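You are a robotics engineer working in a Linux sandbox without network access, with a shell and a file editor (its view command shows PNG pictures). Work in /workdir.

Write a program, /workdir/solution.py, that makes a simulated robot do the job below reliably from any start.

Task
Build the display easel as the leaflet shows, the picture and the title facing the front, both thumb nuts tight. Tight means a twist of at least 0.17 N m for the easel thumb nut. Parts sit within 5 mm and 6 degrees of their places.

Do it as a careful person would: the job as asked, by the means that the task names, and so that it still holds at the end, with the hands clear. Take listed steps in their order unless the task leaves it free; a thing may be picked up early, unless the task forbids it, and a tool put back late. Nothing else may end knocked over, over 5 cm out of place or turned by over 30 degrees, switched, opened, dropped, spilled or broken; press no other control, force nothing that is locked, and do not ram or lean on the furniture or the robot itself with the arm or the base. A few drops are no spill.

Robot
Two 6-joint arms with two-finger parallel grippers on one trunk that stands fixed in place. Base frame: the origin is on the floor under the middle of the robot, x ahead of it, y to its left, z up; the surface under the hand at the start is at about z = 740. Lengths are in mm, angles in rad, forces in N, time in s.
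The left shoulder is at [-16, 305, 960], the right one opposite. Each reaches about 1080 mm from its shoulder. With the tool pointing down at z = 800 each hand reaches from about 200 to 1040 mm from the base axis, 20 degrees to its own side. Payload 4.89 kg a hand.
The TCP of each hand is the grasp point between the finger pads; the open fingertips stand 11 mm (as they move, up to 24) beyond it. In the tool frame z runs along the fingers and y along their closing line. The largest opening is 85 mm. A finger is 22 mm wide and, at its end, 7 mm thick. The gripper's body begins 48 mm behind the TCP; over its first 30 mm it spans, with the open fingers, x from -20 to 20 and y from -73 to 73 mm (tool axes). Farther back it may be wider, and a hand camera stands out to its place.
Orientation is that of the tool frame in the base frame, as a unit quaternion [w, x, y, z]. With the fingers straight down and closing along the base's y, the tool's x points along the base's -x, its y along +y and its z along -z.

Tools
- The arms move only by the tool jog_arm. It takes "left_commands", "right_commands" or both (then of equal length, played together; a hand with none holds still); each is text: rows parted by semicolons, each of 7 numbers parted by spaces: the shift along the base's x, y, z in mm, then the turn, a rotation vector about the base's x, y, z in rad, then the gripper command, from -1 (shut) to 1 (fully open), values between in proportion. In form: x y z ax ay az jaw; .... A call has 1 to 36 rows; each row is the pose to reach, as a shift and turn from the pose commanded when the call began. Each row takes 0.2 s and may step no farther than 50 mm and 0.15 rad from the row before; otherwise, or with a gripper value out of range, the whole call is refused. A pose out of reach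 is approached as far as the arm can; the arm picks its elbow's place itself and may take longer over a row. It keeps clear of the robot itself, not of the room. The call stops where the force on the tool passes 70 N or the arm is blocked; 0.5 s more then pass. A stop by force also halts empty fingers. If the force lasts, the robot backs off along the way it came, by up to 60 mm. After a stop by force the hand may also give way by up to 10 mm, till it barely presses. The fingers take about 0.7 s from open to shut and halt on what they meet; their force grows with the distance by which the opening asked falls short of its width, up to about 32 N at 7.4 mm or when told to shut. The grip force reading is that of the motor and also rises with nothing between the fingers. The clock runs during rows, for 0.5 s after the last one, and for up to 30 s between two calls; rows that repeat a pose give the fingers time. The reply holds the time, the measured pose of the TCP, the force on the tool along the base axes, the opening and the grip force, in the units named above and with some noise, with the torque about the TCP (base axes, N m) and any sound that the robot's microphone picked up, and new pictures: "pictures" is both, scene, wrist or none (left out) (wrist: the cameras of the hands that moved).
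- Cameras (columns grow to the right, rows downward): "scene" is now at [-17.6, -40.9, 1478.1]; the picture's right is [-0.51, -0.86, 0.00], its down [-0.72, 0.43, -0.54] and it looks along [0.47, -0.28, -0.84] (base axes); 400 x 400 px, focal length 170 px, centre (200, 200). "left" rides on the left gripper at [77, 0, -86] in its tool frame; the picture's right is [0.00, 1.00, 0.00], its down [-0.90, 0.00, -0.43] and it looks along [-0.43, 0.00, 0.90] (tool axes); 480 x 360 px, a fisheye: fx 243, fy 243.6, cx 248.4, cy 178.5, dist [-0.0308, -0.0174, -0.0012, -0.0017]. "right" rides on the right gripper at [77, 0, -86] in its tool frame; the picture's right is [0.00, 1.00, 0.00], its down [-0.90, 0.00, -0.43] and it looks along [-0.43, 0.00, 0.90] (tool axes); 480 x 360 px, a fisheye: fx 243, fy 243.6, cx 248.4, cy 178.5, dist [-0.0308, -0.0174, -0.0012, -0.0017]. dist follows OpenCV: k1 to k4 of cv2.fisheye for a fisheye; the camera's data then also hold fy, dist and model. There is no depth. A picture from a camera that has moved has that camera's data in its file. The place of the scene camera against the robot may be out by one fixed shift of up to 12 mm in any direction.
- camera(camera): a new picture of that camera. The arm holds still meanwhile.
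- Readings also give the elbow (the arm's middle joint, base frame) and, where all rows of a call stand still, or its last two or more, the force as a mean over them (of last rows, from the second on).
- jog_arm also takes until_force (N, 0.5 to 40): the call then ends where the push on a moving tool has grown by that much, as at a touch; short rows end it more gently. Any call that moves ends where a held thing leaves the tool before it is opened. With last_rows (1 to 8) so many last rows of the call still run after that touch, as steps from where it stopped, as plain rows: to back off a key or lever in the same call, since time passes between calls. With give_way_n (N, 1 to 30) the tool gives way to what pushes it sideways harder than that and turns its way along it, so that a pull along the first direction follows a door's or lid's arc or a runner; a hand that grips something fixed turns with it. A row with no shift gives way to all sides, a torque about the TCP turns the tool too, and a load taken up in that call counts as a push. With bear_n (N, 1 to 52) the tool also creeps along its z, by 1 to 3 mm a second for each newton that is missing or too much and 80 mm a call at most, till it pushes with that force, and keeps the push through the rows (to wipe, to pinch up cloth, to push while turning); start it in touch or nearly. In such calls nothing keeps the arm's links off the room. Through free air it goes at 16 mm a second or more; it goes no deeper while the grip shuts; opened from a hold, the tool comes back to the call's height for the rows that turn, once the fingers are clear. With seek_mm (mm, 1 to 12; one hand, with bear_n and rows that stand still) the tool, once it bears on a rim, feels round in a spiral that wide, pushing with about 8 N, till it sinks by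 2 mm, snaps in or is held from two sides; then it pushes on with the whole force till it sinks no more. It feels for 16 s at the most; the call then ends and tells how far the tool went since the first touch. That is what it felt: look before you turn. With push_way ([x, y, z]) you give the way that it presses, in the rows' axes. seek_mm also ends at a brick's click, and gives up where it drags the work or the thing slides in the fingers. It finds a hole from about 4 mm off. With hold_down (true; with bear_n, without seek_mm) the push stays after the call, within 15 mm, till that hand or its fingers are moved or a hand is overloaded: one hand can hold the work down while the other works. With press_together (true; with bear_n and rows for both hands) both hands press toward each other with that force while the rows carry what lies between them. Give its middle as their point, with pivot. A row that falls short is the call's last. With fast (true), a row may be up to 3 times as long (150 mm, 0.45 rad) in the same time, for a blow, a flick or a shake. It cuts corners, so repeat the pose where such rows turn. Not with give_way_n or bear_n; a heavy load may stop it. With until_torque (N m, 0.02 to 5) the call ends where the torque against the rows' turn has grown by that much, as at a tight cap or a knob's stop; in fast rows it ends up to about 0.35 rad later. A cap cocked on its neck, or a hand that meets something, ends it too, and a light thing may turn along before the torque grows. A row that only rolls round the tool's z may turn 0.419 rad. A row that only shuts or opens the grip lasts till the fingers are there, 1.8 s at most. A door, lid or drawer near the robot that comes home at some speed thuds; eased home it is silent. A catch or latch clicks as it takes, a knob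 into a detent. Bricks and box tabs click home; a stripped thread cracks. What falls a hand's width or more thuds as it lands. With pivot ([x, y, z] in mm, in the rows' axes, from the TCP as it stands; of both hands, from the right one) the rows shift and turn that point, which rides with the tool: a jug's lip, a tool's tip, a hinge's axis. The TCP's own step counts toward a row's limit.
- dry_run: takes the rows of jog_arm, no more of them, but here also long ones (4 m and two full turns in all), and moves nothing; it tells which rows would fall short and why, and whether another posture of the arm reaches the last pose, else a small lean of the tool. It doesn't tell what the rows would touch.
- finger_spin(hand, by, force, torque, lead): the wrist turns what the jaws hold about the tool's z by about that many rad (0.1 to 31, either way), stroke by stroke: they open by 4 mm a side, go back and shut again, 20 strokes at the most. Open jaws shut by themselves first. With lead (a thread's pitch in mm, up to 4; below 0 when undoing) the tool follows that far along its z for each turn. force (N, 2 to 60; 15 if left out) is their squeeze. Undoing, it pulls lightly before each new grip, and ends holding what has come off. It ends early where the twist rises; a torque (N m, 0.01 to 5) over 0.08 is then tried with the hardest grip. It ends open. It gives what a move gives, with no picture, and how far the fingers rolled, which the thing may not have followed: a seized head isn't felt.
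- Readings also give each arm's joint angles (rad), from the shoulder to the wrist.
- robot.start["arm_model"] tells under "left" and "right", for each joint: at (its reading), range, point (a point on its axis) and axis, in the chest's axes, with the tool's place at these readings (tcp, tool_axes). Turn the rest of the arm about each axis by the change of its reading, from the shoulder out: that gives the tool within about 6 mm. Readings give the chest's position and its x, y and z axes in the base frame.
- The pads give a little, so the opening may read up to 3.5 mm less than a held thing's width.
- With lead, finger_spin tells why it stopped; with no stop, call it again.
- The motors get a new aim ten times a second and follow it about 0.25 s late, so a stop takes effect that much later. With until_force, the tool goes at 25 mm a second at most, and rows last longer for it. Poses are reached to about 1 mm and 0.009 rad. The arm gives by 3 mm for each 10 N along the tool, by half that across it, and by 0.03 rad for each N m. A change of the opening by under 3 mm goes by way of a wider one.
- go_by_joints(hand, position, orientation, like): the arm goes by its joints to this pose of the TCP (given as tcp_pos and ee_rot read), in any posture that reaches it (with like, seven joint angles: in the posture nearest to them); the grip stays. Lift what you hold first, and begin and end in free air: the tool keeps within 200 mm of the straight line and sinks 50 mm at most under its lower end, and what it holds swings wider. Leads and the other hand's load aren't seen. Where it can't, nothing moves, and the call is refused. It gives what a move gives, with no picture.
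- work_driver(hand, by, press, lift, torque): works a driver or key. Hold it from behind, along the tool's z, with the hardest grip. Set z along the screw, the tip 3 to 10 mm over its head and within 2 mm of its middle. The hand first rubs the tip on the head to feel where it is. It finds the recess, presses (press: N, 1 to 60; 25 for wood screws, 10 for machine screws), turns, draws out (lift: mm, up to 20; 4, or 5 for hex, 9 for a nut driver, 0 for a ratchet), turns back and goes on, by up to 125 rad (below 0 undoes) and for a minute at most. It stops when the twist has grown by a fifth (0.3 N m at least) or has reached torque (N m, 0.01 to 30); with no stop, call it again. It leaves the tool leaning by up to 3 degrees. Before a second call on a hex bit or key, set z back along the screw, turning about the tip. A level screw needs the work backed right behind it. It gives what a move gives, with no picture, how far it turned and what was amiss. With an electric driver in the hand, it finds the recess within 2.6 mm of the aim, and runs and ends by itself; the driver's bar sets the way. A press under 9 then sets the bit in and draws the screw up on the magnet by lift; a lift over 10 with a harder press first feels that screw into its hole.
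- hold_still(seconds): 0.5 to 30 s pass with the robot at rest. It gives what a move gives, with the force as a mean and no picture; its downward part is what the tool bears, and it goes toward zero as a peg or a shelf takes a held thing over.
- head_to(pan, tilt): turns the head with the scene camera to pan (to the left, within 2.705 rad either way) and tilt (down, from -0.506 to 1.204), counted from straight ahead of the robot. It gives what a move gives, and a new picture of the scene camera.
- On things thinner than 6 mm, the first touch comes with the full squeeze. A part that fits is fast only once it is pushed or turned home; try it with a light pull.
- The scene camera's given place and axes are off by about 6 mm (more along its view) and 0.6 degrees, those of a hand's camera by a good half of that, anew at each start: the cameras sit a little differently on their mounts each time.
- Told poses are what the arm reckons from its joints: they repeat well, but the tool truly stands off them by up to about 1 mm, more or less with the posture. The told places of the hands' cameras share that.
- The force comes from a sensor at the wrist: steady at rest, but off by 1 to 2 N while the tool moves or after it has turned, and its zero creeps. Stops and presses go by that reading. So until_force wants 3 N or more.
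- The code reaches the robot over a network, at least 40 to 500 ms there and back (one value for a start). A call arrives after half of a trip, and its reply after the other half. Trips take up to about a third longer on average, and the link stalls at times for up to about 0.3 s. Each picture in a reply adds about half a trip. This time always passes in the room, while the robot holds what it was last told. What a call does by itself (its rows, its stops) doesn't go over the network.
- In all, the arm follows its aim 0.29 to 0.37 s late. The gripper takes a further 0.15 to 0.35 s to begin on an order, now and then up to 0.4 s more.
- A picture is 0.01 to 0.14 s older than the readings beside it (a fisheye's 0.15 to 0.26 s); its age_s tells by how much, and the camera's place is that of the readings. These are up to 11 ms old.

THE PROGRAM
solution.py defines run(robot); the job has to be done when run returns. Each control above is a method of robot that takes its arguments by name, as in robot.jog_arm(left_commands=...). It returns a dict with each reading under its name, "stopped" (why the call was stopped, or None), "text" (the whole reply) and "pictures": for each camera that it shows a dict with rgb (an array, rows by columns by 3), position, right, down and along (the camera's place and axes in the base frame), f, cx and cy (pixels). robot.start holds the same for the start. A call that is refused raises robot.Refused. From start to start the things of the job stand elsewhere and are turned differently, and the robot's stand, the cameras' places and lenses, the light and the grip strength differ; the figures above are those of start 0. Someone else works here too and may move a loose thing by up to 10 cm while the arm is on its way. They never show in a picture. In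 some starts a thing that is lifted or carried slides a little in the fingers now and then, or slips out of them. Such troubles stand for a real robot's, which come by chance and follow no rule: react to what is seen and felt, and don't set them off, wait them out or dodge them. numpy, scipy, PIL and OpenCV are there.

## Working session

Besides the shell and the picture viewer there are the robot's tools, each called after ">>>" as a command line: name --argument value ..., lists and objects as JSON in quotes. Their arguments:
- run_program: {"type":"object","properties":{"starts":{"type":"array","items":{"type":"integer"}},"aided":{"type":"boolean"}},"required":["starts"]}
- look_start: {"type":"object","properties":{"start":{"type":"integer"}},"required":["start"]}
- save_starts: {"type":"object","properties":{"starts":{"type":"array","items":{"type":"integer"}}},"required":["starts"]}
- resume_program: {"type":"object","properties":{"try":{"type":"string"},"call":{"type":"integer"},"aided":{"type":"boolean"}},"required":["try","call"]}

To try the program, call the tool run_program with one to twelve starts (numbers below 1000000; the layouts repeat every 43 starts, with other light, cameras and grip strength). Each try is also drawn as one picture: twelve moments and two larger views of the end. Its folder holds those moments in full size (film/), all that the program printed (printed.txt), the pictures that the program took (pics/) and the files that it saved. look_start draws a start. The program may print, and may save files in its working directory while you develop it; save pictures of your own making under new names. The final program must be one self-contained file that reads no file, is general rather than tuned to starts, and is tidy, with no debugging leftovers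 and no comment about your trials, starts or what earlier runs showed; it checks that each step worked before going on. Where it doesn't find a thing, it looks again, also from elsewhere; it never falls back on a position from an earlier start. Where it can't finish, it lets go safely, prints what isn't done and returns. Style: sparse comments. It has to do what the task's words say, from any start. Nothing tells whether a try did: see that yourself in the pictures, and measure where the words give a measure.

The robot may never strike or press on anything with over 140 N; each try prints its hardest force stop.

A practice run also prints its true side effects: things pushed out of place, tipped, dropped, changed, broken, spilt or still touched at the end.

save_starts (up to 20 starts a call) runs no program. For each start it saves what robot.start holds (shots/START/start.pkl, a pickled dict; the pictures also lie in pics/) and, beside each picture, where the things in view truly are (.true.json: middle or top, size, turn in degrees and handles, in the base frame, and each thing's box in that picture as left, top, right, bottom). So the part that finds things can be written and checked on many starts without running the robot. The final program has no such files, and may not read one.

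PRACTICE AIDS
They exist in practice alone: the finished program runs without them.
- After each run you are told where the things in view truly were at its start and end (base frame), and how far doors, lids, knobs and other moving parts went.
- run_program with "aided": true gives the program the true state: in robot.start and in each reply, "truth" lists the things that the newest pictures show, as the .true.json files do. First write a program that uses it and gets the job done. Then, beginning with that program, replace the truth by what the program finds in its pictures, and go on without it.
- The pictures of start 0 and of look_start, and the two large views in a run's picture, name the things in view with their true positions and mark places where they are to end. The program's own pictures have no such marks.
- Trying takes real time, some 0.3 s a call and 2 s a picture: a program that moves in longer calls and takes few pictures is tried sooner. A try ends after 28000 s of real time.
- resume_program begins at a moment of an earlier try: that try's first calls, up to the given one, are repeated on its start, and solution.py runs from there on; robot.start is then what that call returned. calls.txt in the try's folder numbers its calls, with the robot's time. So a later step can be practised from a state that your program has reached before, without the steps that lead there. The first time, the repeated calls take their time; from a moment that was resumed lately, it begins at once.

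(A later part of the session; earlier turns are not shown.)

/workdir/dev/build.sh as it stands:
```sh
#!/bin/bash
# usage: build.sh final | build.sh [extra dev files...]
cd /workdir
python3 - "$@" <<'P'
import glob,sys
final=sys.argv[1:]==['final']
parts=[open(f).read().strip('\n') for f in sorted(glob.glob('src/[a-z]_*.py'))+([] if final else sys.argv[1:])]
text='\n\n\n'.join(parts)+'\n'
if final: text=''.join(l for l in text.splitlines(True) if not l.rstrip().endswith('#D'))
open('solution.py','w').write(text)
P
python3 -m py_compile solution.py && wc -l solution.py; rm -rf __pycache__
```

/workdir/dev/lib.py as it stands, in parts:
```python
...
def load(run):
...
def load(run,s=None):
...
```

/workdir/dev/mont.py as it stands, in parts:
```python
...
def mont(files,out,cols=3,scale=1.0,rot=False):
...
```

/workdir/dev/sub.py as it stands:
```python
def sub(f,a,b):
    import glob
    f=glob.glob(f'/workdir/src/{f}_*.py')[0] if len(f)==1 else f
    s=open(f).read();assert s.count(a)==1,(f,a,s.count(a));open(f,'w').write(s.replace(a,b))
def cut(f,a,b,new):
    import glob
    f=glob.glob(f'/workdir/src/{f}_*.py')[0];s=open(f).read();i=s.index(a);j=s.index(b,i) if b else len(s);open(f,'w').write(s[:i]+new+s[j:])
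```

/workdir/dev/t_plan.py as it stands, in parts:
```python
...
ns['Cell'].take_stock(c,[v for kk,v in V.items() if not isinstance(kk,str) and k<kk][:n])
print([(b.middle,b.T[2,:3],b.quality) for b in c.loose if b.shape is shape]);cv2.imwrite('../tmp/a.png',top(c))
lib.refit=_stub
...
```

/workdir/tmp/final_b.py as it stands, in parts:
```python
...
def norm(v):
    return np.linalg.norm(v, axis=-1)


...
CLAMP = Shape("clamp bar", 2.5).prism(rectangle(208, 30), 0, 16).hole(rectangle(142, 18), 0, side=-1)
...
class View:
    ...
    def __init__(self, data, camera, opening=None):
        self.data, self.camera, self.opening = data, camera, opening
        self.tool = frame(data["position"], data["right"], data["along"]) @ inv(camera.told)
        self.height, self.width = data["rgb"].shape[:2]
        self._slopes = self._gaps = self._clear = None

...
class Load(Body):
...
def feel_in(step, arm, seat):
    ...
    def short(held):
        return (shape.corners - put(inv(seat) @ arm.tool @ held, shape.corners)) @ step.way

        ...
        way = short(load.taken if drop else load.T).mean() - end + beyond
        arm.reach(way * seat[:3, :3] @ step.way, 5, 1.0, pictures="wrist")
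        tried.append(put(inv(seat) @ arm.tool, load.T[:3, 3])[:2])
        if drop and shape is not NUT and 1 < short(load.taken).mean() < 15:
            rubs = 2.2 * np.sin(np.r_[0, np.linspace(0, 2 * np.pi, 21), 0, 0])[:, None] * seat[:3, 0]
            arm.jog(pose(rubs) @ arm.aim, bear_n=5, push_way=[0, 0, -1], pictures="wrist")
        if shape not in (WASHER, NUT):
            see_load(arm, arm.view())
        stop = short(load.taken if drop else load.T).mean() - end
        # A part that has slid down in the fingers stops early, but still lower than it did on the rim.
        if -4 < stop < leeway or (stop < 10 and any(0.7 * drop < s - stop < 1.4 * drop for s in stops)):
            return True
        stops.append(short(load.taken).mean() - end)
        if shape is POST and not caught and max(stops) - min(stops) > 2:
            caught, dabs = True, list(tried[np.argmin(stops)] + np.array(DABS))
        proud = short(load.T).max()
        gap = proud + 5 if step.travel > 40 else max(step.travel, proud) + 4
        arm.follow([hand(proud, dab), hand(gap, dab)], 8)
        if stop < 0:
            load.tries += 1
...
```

```bash
cd /workdir; python3 -c "
from PIL import Image
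im=Image.open('runs/030_start205/film.png');print(im.size)"; ls runs/030_start205 runs/030_start205/film; ls runs/030_start205/pics | tail -22; cat runs/030_start205/printed.txt; cat dev/mont.py
```

```text
(1280, 1000)
runs/030_start205:
calls.txt
film
film.png
pics
printed.txt
solution.py

runs/030_start205/film:
00_0s.png
01_51s.png
02_108s.png
03_168s.png
04_243s.png
05_384s.png
06_536s.png
07_832s.png
08_977s.png
09_1144s.png
10_1499s.png
11_1712s.png
508_left.json
508_left.png
547_left.json
547_left.png
548_left.json
548_left.png
549_left.json
549_left.png
552_left.json
552_left.png
553_left.json
553_left.png
554_left.json
554_left.png
555_left.json
555_left.png
559_left.json
559_left.png
562_left.json
562_left.png
563_left.json
563_left.png
left post: the post is not as it was
left post: the post is not as it was
left post: the post is not as it was
left peg: the fingers missed the peg
clamp bar: the clamp bar slipped out of the fingers
clamp bar: the clamp bar does not go home
right thumb nut: bears a twist of 0.25 N m
left thumb nut: bears a twist of 0.26 N m
The easel is built.
import sys,cv2,numpy as np
def mont(files,out,cols=3,scale=1.0,rot=False):
    ims=[cv2.imread(f) if isinstance(f,str) else f for f in files]
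    if rot: ims=[i[::-1,::-1] for i in ims]
    ims=[cv2.resize(i,None,fx=scale,fy=scale,interpolation=cv2.INTER_CUBIC if scale>1 else cv2.INTER_AREA) for i in ims]
    h=max(i.shape[0] for i in ims);w=max(i.shape[1] for i in ims)
    rows=(len(ims)+cols-1)//cols
    M=np.zeros((rows*h,cols*w,3),np.uint8)
    for k,i in enumerate(ims):
        i=i.copy()
        if isinstance(files[k],str): cv2.putText(i,'/'.join(files[k].split('/')[-3:]).replace('pics/','')[-30:],(3,12),0,.4,(0,255,255))
        M[k//cols*h:k//cols*h+i.shape[0],k%cols*w:k%cols*w+i.shape[1]]=i
    cv2.imwrite(out,M)
if __name__=='__main__':
    mont(sys.argv[5:],sys.argv[1],int(sys.argv[2]),float(sys.argv[3]),int(sys.argv[4]))
```

View /workdir/runs/030_start205/film.png

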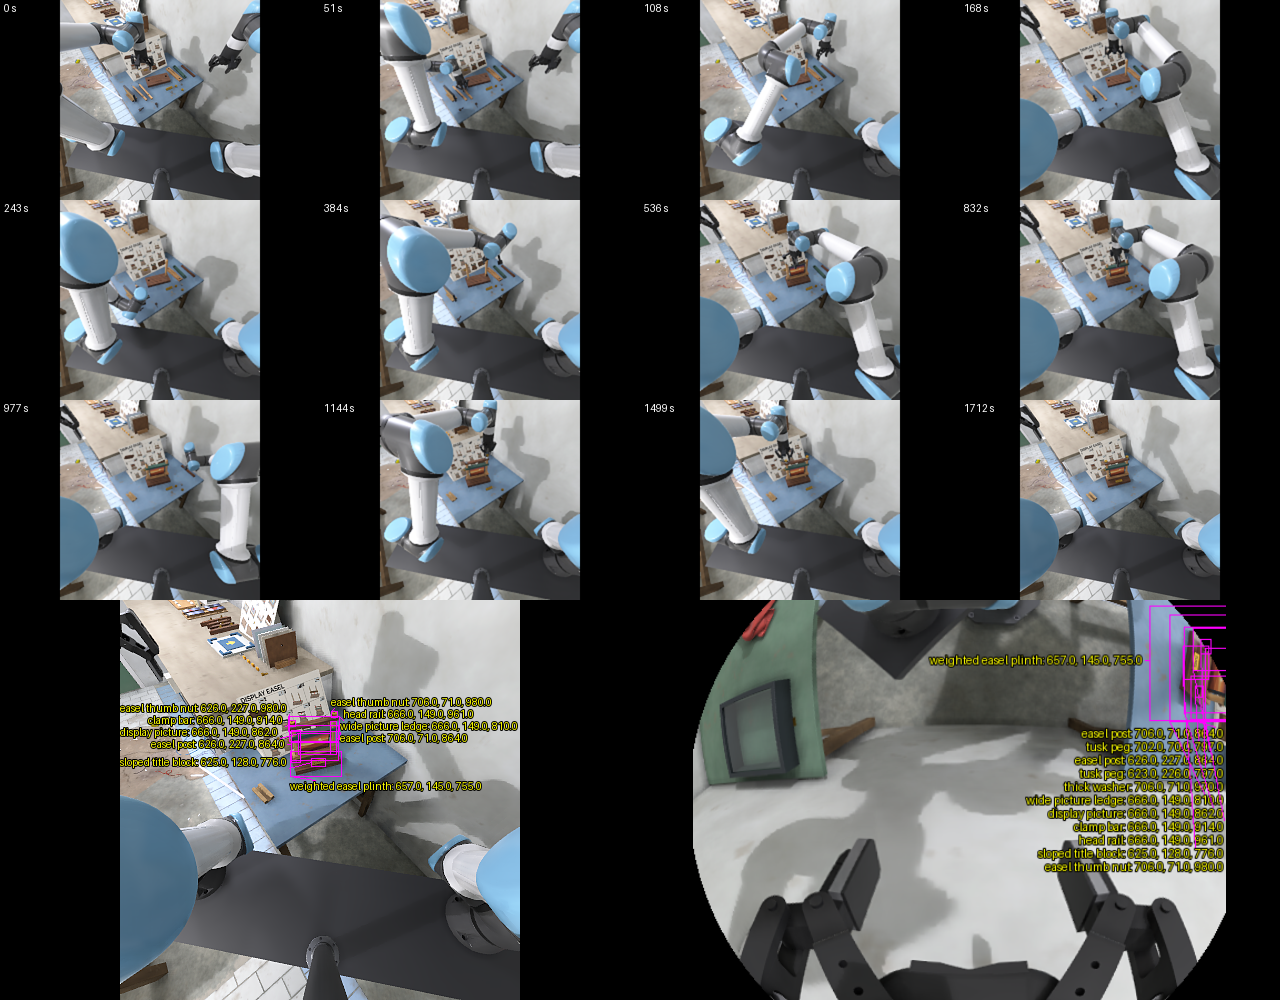

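```bash
cd /workdir/dev; cat ../runs/030_start205/pics/563_left.json | head -c 600; echo; cat > endviews.py <<'P'
"""python3 endviews.py RUN : late hand views that show the easel from the front"""
import glob,json,sys,cv2,numpy as np
from mont import mont
run=int(sys.argv[1]);A=[];B=[]
for d in sorted(glob.glob(f'../runs/{run:03d}_start*')):
    fs=sorted([f for f in glob.glob(d+'/pics/*.json') if 'scene' not in f and 'true' not in f],key=lambda f:int(f.split('/')[-1].split('_')[0]))
    J=[json.load(open(f)) for f in fs]
    pos=np.array([j['position'] for j in J]);al=np.array([j['along'] for j in J])
    def im(k):
        i=cv2.imread(fs[k].replace('.json','.png'))[::-1,::-1].copy();i=(255*(i/255.)**.75).astype(np.uint8)
        cv2.putText(i,d.split('start')[1]+' '+fs[k].split('/')[-1][:-5],(3,14),0,.5,(0,255,255),1);return i
    A.append(im(len(fs)-1))
    ks=[k for k in range(len(fs)-40,len(fs)) if 1120<pos[k,2]<1290 and np.linalg.norm(pos[k,:2]-pos[-1,:2])<160]
    B.append(im(ks[-1] if ks else -2))
mont(A,'../tmp/a.png',4,.9);mont(B,'../tmp/b.png',4,.9)
P
python3 endviews.py 30
```

```text
{"position": [486.8, 59.1, 903.5], "right": [-0.4537, 0.8912, 0.0037], "down": [0.2255, 0.1108, 0.9679], "along": [0.8622, 0.44, -0.2513], "f": 243.0, "cx": 248.4, "cy": 178.5, "fy": 243.6, "dist": [-0.0308, -0.0174, -0.0012, -0.0017], "model": "fisheye", "age_s": 0.21}
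```

View /workdir/tmp/a.png

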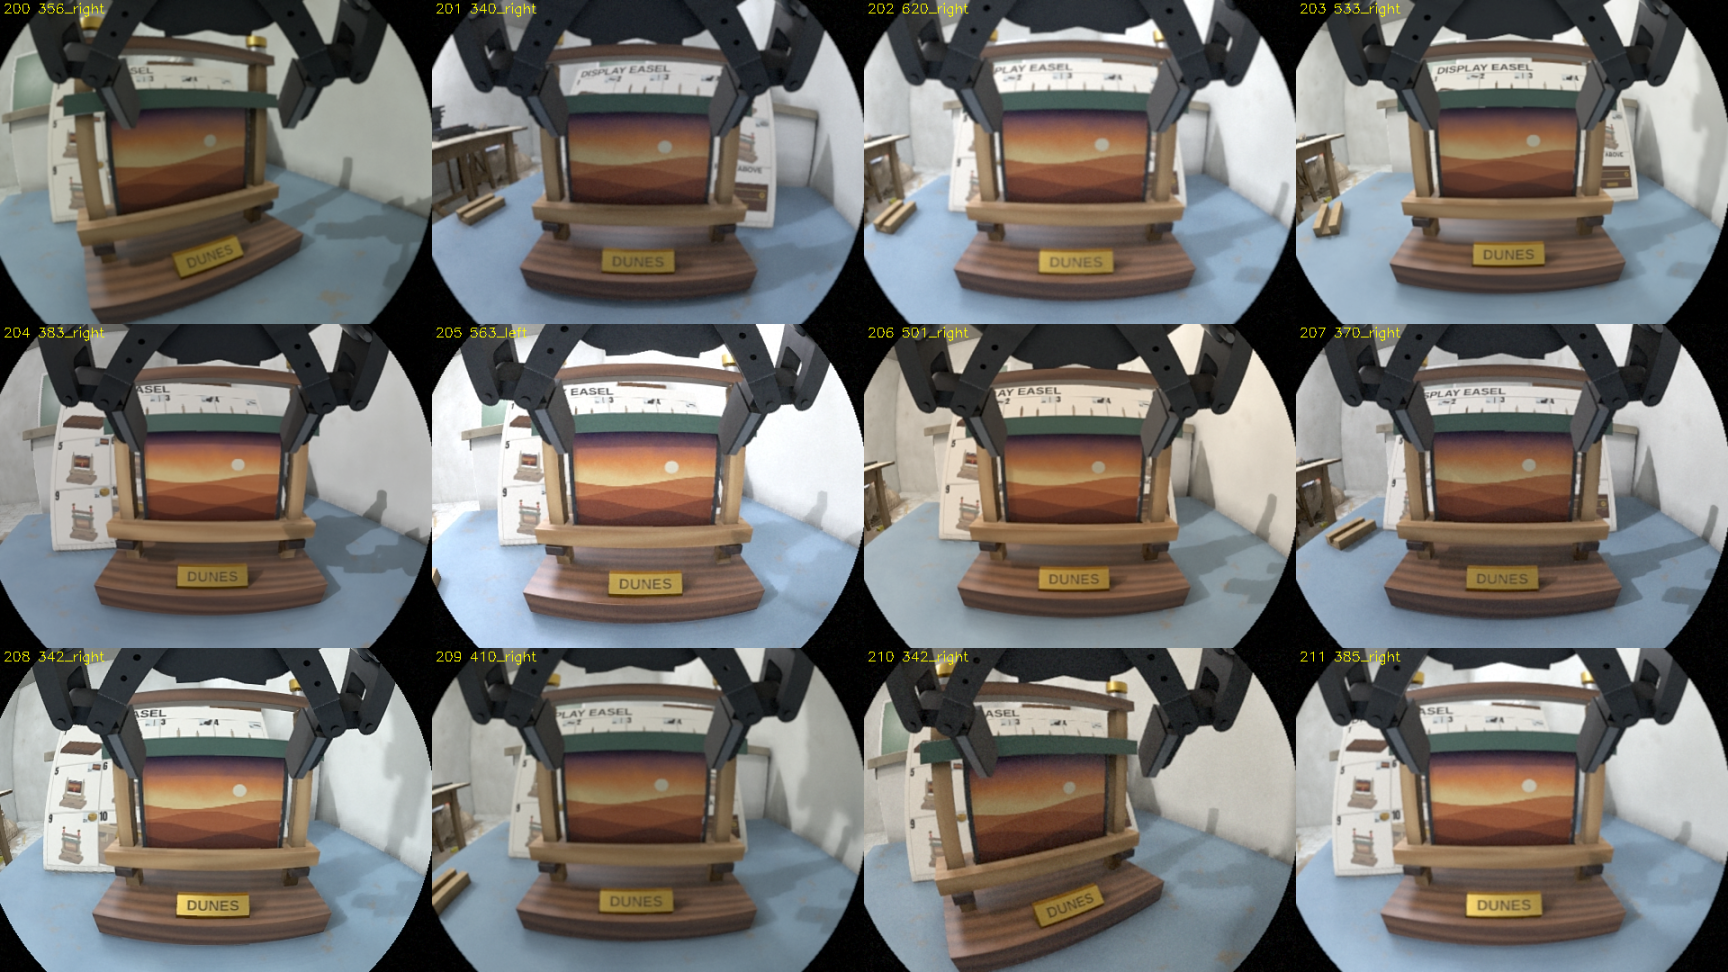

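View /workdir/tmp/b.png

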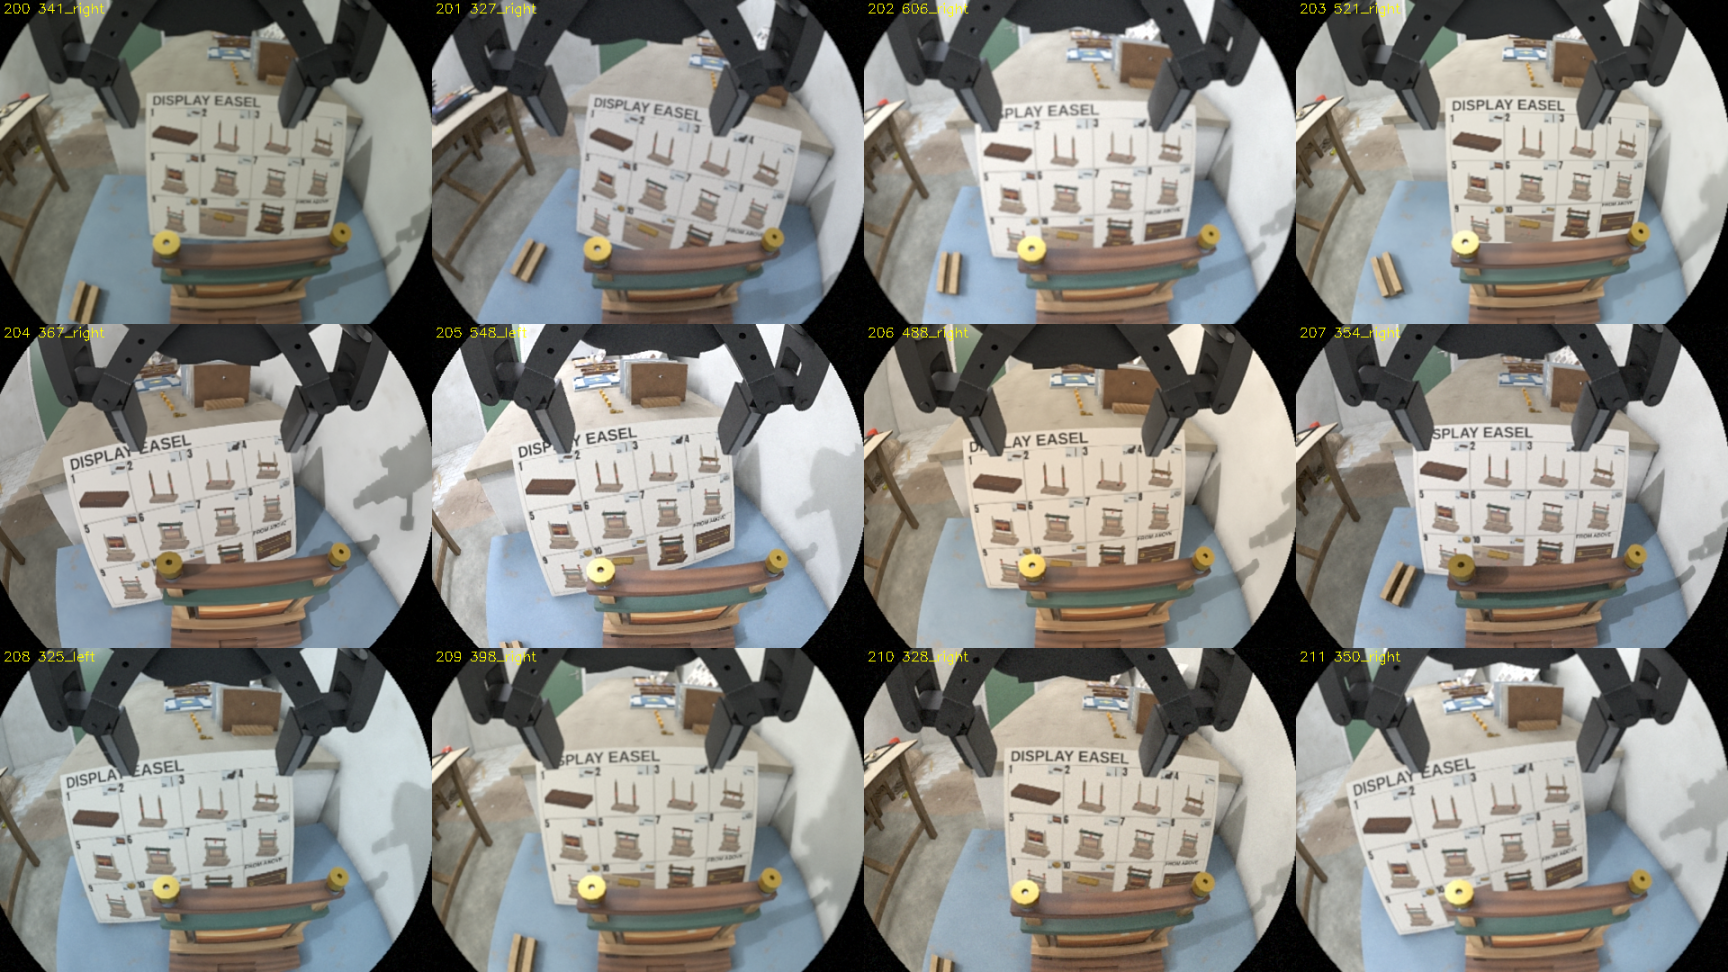

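```bash
cd /workdir; head -5 runs/030_start206/calls.txt; grep -nE "left the tool" runs/030_start20[256]/calls.txt | cut -c1-220; grep -n "hold_still" runs/030_start20[256]/calls.txt | cut -c1-150; grep -c "does not go home" runs/02[3-9]*/log.txt | grep -v ":0"; grep -h "does not go home" runs/02[3-9]*/log.txt | cut -d'#' -f1 | sort | uniq -c
```

```text
1 4.5 s jog_arm
2 7.6 s jog_arm
3 10.9 s jog_arm
4 14.8 s jog_arm
5 18.2 s jog_arm
runs/030_start202/calls.txt:33:33 116.3 s hold_still
runs/030_start202/calls.txt:276:276 797.1 s hold_still
runs/030_start205/calls.txt:188:188 595.8 s hold_still
runs/030_start206/calls.txt:43:43 141.8 s hold_still
runs/030_start206/calls.txt:146:146 491.4 s hold_still
```

```bash
cd /workdir/dev; ls ../runs/030_start206/pics/*.png | sed 's|.*/||;s|.png||;s|_right|r|;s|_left|l|' | tr '\n' ' '; echo; sed -n '138,275p' ../runs/030_start206/calls.txt | awk '{printf "%s:%s ", $1,$2}'
```

```text
000l 000r 000_scene 001r 002r 004l 008r 010r 011r 013r 015r 019r 020r 023r 025r 029r 033r 039r 046r 049r 050r 053r 057r 059r 061r 063r 064r 066r 067r 068r 070r 071r 073r 074r 076r 077r 081r 082r 085r 086r 092r 094r 096r 097r 102r 103r 104r 105r 109r 112r 113r 115r 119r 120r 122r 123r 127r 129r 131r 132r 136r 138r 140r 141r 144r 147r 148r 149r 153r 154r 155r 156r 158r 161r 162r 164r 168r 169r 170r 175r 181r 182r 185r 186r 187r 188r 190r 191r 192r 193r 194r 195r 197r 198r 202r 203r 205r 207r 210r 211r 216r 218r 222r 223r 229r 230r 236r 237r 243r 244r 249r 250r 255r 256r 260r 262r 268r 269r 273r 274r 279r 280r 284r 285r 289r 290r 296r 297r 302l 303l 306r 311r 314r 315r 319r 320r 323r 325r 326r 327r 333r 338r 339r 341r 342r 345r 347r 348r 349r 353r 354r 355r 356r 361r 363r 364r 365r 368r 370r 372r 373r 378r 380r 381r 382r 387r 388r 390r 391r 393r 397r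 398r 399r 430r 434r 435r 436r 437r 439r 443r 444r 446r 487r 488r 489r 492r 493r 494r 495r 497r 500r 501r 
138:472.4 139:476.0 140:477.4 141:478.9 142:481.4 143:483.4 144:486.4 145:489.5 146:491.4 147:494.0 148:496.8 149:499.9 150:503.5 151:506.7 152:510.0 153:513.2 154:522.8 155:526.1 156:533.7 157:536.9 158:542.6 159:546.1 160:547.6 161:550.0 162:552.3 163:555.2 164:559.5 165:562.9 166:566.4 167:568.8 168:570.2 169:577.9 170:583.9 171:586.2 172:587.7 173:589.1 174:590.6 175:593.4 176:599.5 177:601.8 178:603.2 179:604.7 180:607.5 181:613.5 182:615.8 183:617.3 184:618.7 185:620.2 186:621.7 187:624.5 188:630.6 189:633.1 190:634.6 191:636.1 192:637.5 193:640.5 194:646.5 195:648.8 196:650.3 197:651.7 198:653.2 199:654.7 200:657.4 201:663.5 202:665.8 203:667.2 204:668.7 205:671.4 206:677.5 207:679.8 208:681.2 209:682.7 210:684.1 211:687.0 212:693.0 213:695.3 214:696.8 215:698.2 216:701.2 217:707.2 218:709.5 219:711.6 220:713.0 221:714.5 222:716.0 223:718.9 224:725.0 225:727.2 226:728.7 227:730.2 228:733.1 229:739.1 230:741.4 231:743.5 232:745.0 233:747.6 234:753.7 235:756.0 236:757.4 237:758.9 238:761.8 239:767.9 240:770.2 241:772.2 242:773.7 243:776.7 244:782.8 245:785.0 246:786.5 247:788.0 248:789.4 249:792.4 250:798.5 251:800.7 252:805.0 253:810.5 254:814.6 255:818.7 256:821.8 257:826.4 258:829.6 259:831.9 260:836.4 261:838.7 262:841.1 263:843.1 264:846.6 265:849.1 266:851.4 267:854.3 268:858.7 269:862.1 270:865.6 271:869.1 272:872.5 273:874.9 274:883.0 275:885.3 
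```

```bash
cd /workdir/runs/030_start206/pics; python3 /workdir/dev/mont.py /workdir/tmp/a.png 4 0.9 1 $(for k in 175 182 185 186 195 197 202 205 207 211 218 230 297 306 323 327; do echo ${k}_right.png; done)
```

```text
(no output)
```

View /workdir/tmp/a.png

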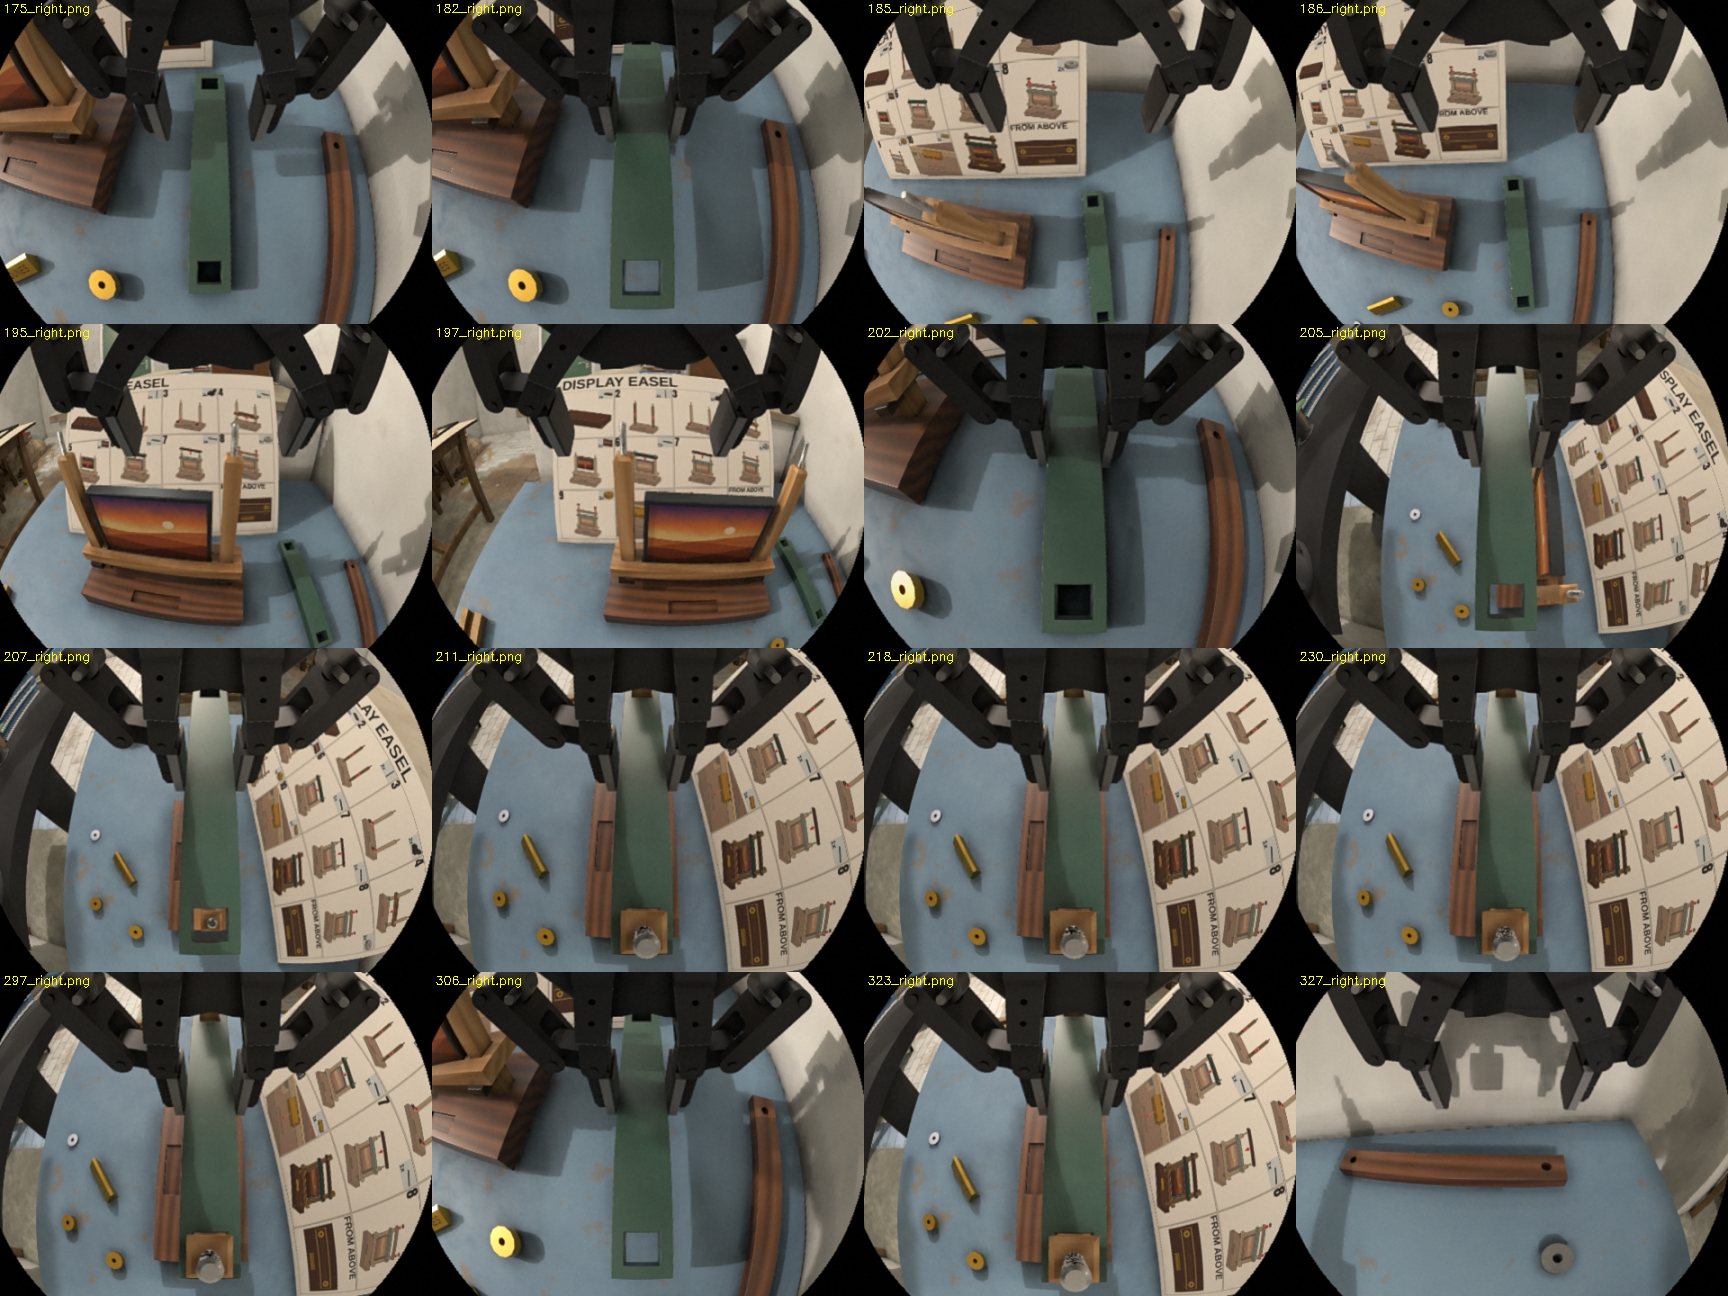

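```bash
cd /workdir; python3 - <<'P'
import json,glob
for s,a,b in ((206,202,326),(205,225,375),(202,190,470)):
    out=[]
    for f in sorted(glob.glob(f'runs/030_start{s}/pics/*.json')):
        k=int(f.split('/')[-1][:3])
        if a<=k<=b:
            j=json.load(open(f))
            if j['position'][2]<1030: out.append(f"{k}:{j['position'][2]}")
    print(s,' '.join(out))
P
grep -h -A12 "^== 6 " runs/025_start10[0-5]/log.txt | grep -E "shut|dab|inhand" | cut -c1-150
```

```text
206 202:851.3 203:885.3 210:1023.1 211:1022.9 216:1023.4 218:1022.9 222:1023.1 223:1023.2 229:1023.1 230:1022.9 236:1023.2 237:1023.0 243:1023.0 244:1023.0 249:1023.0 250:1022.9 255:1023.2 256:1022.8 260:1023.1 262:1022.9 268:1023.3 269:1022.9 273:1023.2 274:1023.0 279:1023.1 280:1022.6 284:1023.1 285:1022.9 289:1023.1 290:1022.9 296:1023.1 297:1022.9 302:1027.7 303:1028.1 306:889.9 311:906.2 314:850.7 315:885.4 323:1016.5
205 226:851.7 227:886.6 232:1010.2 233:1020.7 234:1020.6 236:1019.0 237:1019.5 238:1018.9 239:942.2 241:942.3 242:1027.5 243:1028.2 245:906.7 250:851.6 251:886.4 259:1020.1 260:1019.9 264:1020.5 265:1020.1 270:1020.4 271:1020.2 275:1020.1 276:1020.1 280:1020.2 281:1020.1 288:1020.1 289:1019.7 293:1020.2 294:1019.8 300:1020.0 301:1019.8 306:1020.2 307:1019.8 313:1019.8 314:1019.7 318:1019.9 319:1019.6 325:1019.9 326:1019.7 330:1020.0 331:1019.8 335:1019.9 336:1019.7 340:1019.8 342:1019.8 347:1028.4 348:1028.7 350:885.6 356:906.7 359:851.1 360:886.1 368:1016.7 372:862.9
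202 191:931.9 192:966.6 196:1018.7 199:1003.3 200:997.6 204:989.3 206:904.6 212:852.9 213:887.5 220:1021.3 221:1021.2 225:1021.4 226:1021.2 233:1021.5 234:1021.3 240:1021.3 241:1021.2 247:1021.2 248:1021.1 252:1021.3 253:1021.0 259:1021.3 261:1021.2 265:1021.0 266:1020.9 270:1021.0 271:1020.8 276:1020.9 277:1020.8 281:1020.9 282:1020.8 286:1020.8 287:1020.8 292:1020.8 293:1020.8 297:1020.8 298:1020.7 302:1020.7 303:1020.7 309:1028.8 310:1029.2 311:887.0 317:906.2 322:852.0 323:887.0 335:944.6 337:945.0 338:1029.8 342:906.0 345:851.2 346:886.2 352:1021.6 353:1021.6 357:1021.9 358:1021.6 362:1021.8 363:1021.8 368:1021.7 370:1021.5 374:1021.7 375:1021.6 379:1021.9 380:1021.4 384:1021.9 385:1021.7 389:1021.7 391:1021.4 395:1021.8 396:1021.7 400:1022.0 401:1021.8 405:1021.9 406:1021.8 411:1021.8 413:1021.9 417:1021.9 418:1021.9 422:1021.8 423:1021.7 427:1021.6 428:1021.7 432:1018.8 434:1019.6 436:1019.5 437:1008.8 438:1019.3 439:1019.7 441:1029.2 442:1028.8 444:889.7 450:907.5 454:851.8 455:886.4 463:1017.6 467:862.0
 shut #127 r [ 610.5 -634.9  766.4] w 29.9 F [-1.0, -0.3, -0.6] M [0.04, -0.16, 0.02]
 shut #138 r [ 594.7 -612.2  765.6] w 29.9 F [-0.8, -0.1, 1.0] M [-0.01, -0.17, 0.0]
 dab [0. 0.] miss [ 0.1 -0.5] stop -0.1 -0.1 [-0.1  0.6  0.4] True true[-0.1  0.1 -0. ] y0 t0
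 shut #119 r [873.9 -49.8 765.4] w 30.1 F [0.4, -0.3, 2.2] M [-0.12, 0.19, 0.0]
 shut #129 r [859.5 -29.5 765.2] w 30.1 F [0.2, -0.2, -0.1] M [0.04, 0.01, 0.0]
 dab [0. 0.] miss [-0.5  0.2] stop -0.5 -0.5 [-0.3  0.5 -0.5] True true[-0.2  1.   0.3] y0 t0
 shut #185 r [ 820.3 -197.9  765.6] w 30.0 F [-0.4, 0.3, 0.4] M [-0.01, -0.05, 0.02]
 dab [0. 0.] miss [0.3 0.1] stop -1.0 -1.0 [-0.2  0.1 -1. ] True true[ 1.5  0.  -0.1] y-0 t0
 shut #135 r [ 797.6 -155.1  766.5] w 30.1 F [-0.3, 0.0, 0.6] M [0.04, -0.06, 0.0]
 shut #145 r [ 773.8 -146.6  765.2] w 30.1 F [-0.1, 0.2, 0.2] M [-0.06, 0.0, 0.0]
```

```bash
cd /workdir/dev; python3 - <<'P'
from sub import *
sub('i','''        stop = short(load.taken if drop else load.T).mean() - end
''','''        stop = short(load.taken if drop else load.T).mean() - end
        if shape is CLAMP:
            stop = min(stop, short(load.T).mean(), key=abs)
''')
P
cd ..; cat > tmp/cfg.py <<'E'
import os
RESUME=None;LAST=13;CAP=3300
DROPS={}
E
dev/build.sh dev/hook.py tmp/cfg.py dev/x3.py; df -h /workdir | tail -1
```

```text
2361 solution.py
/dev/vda        252G   11G   71G  13% /
```

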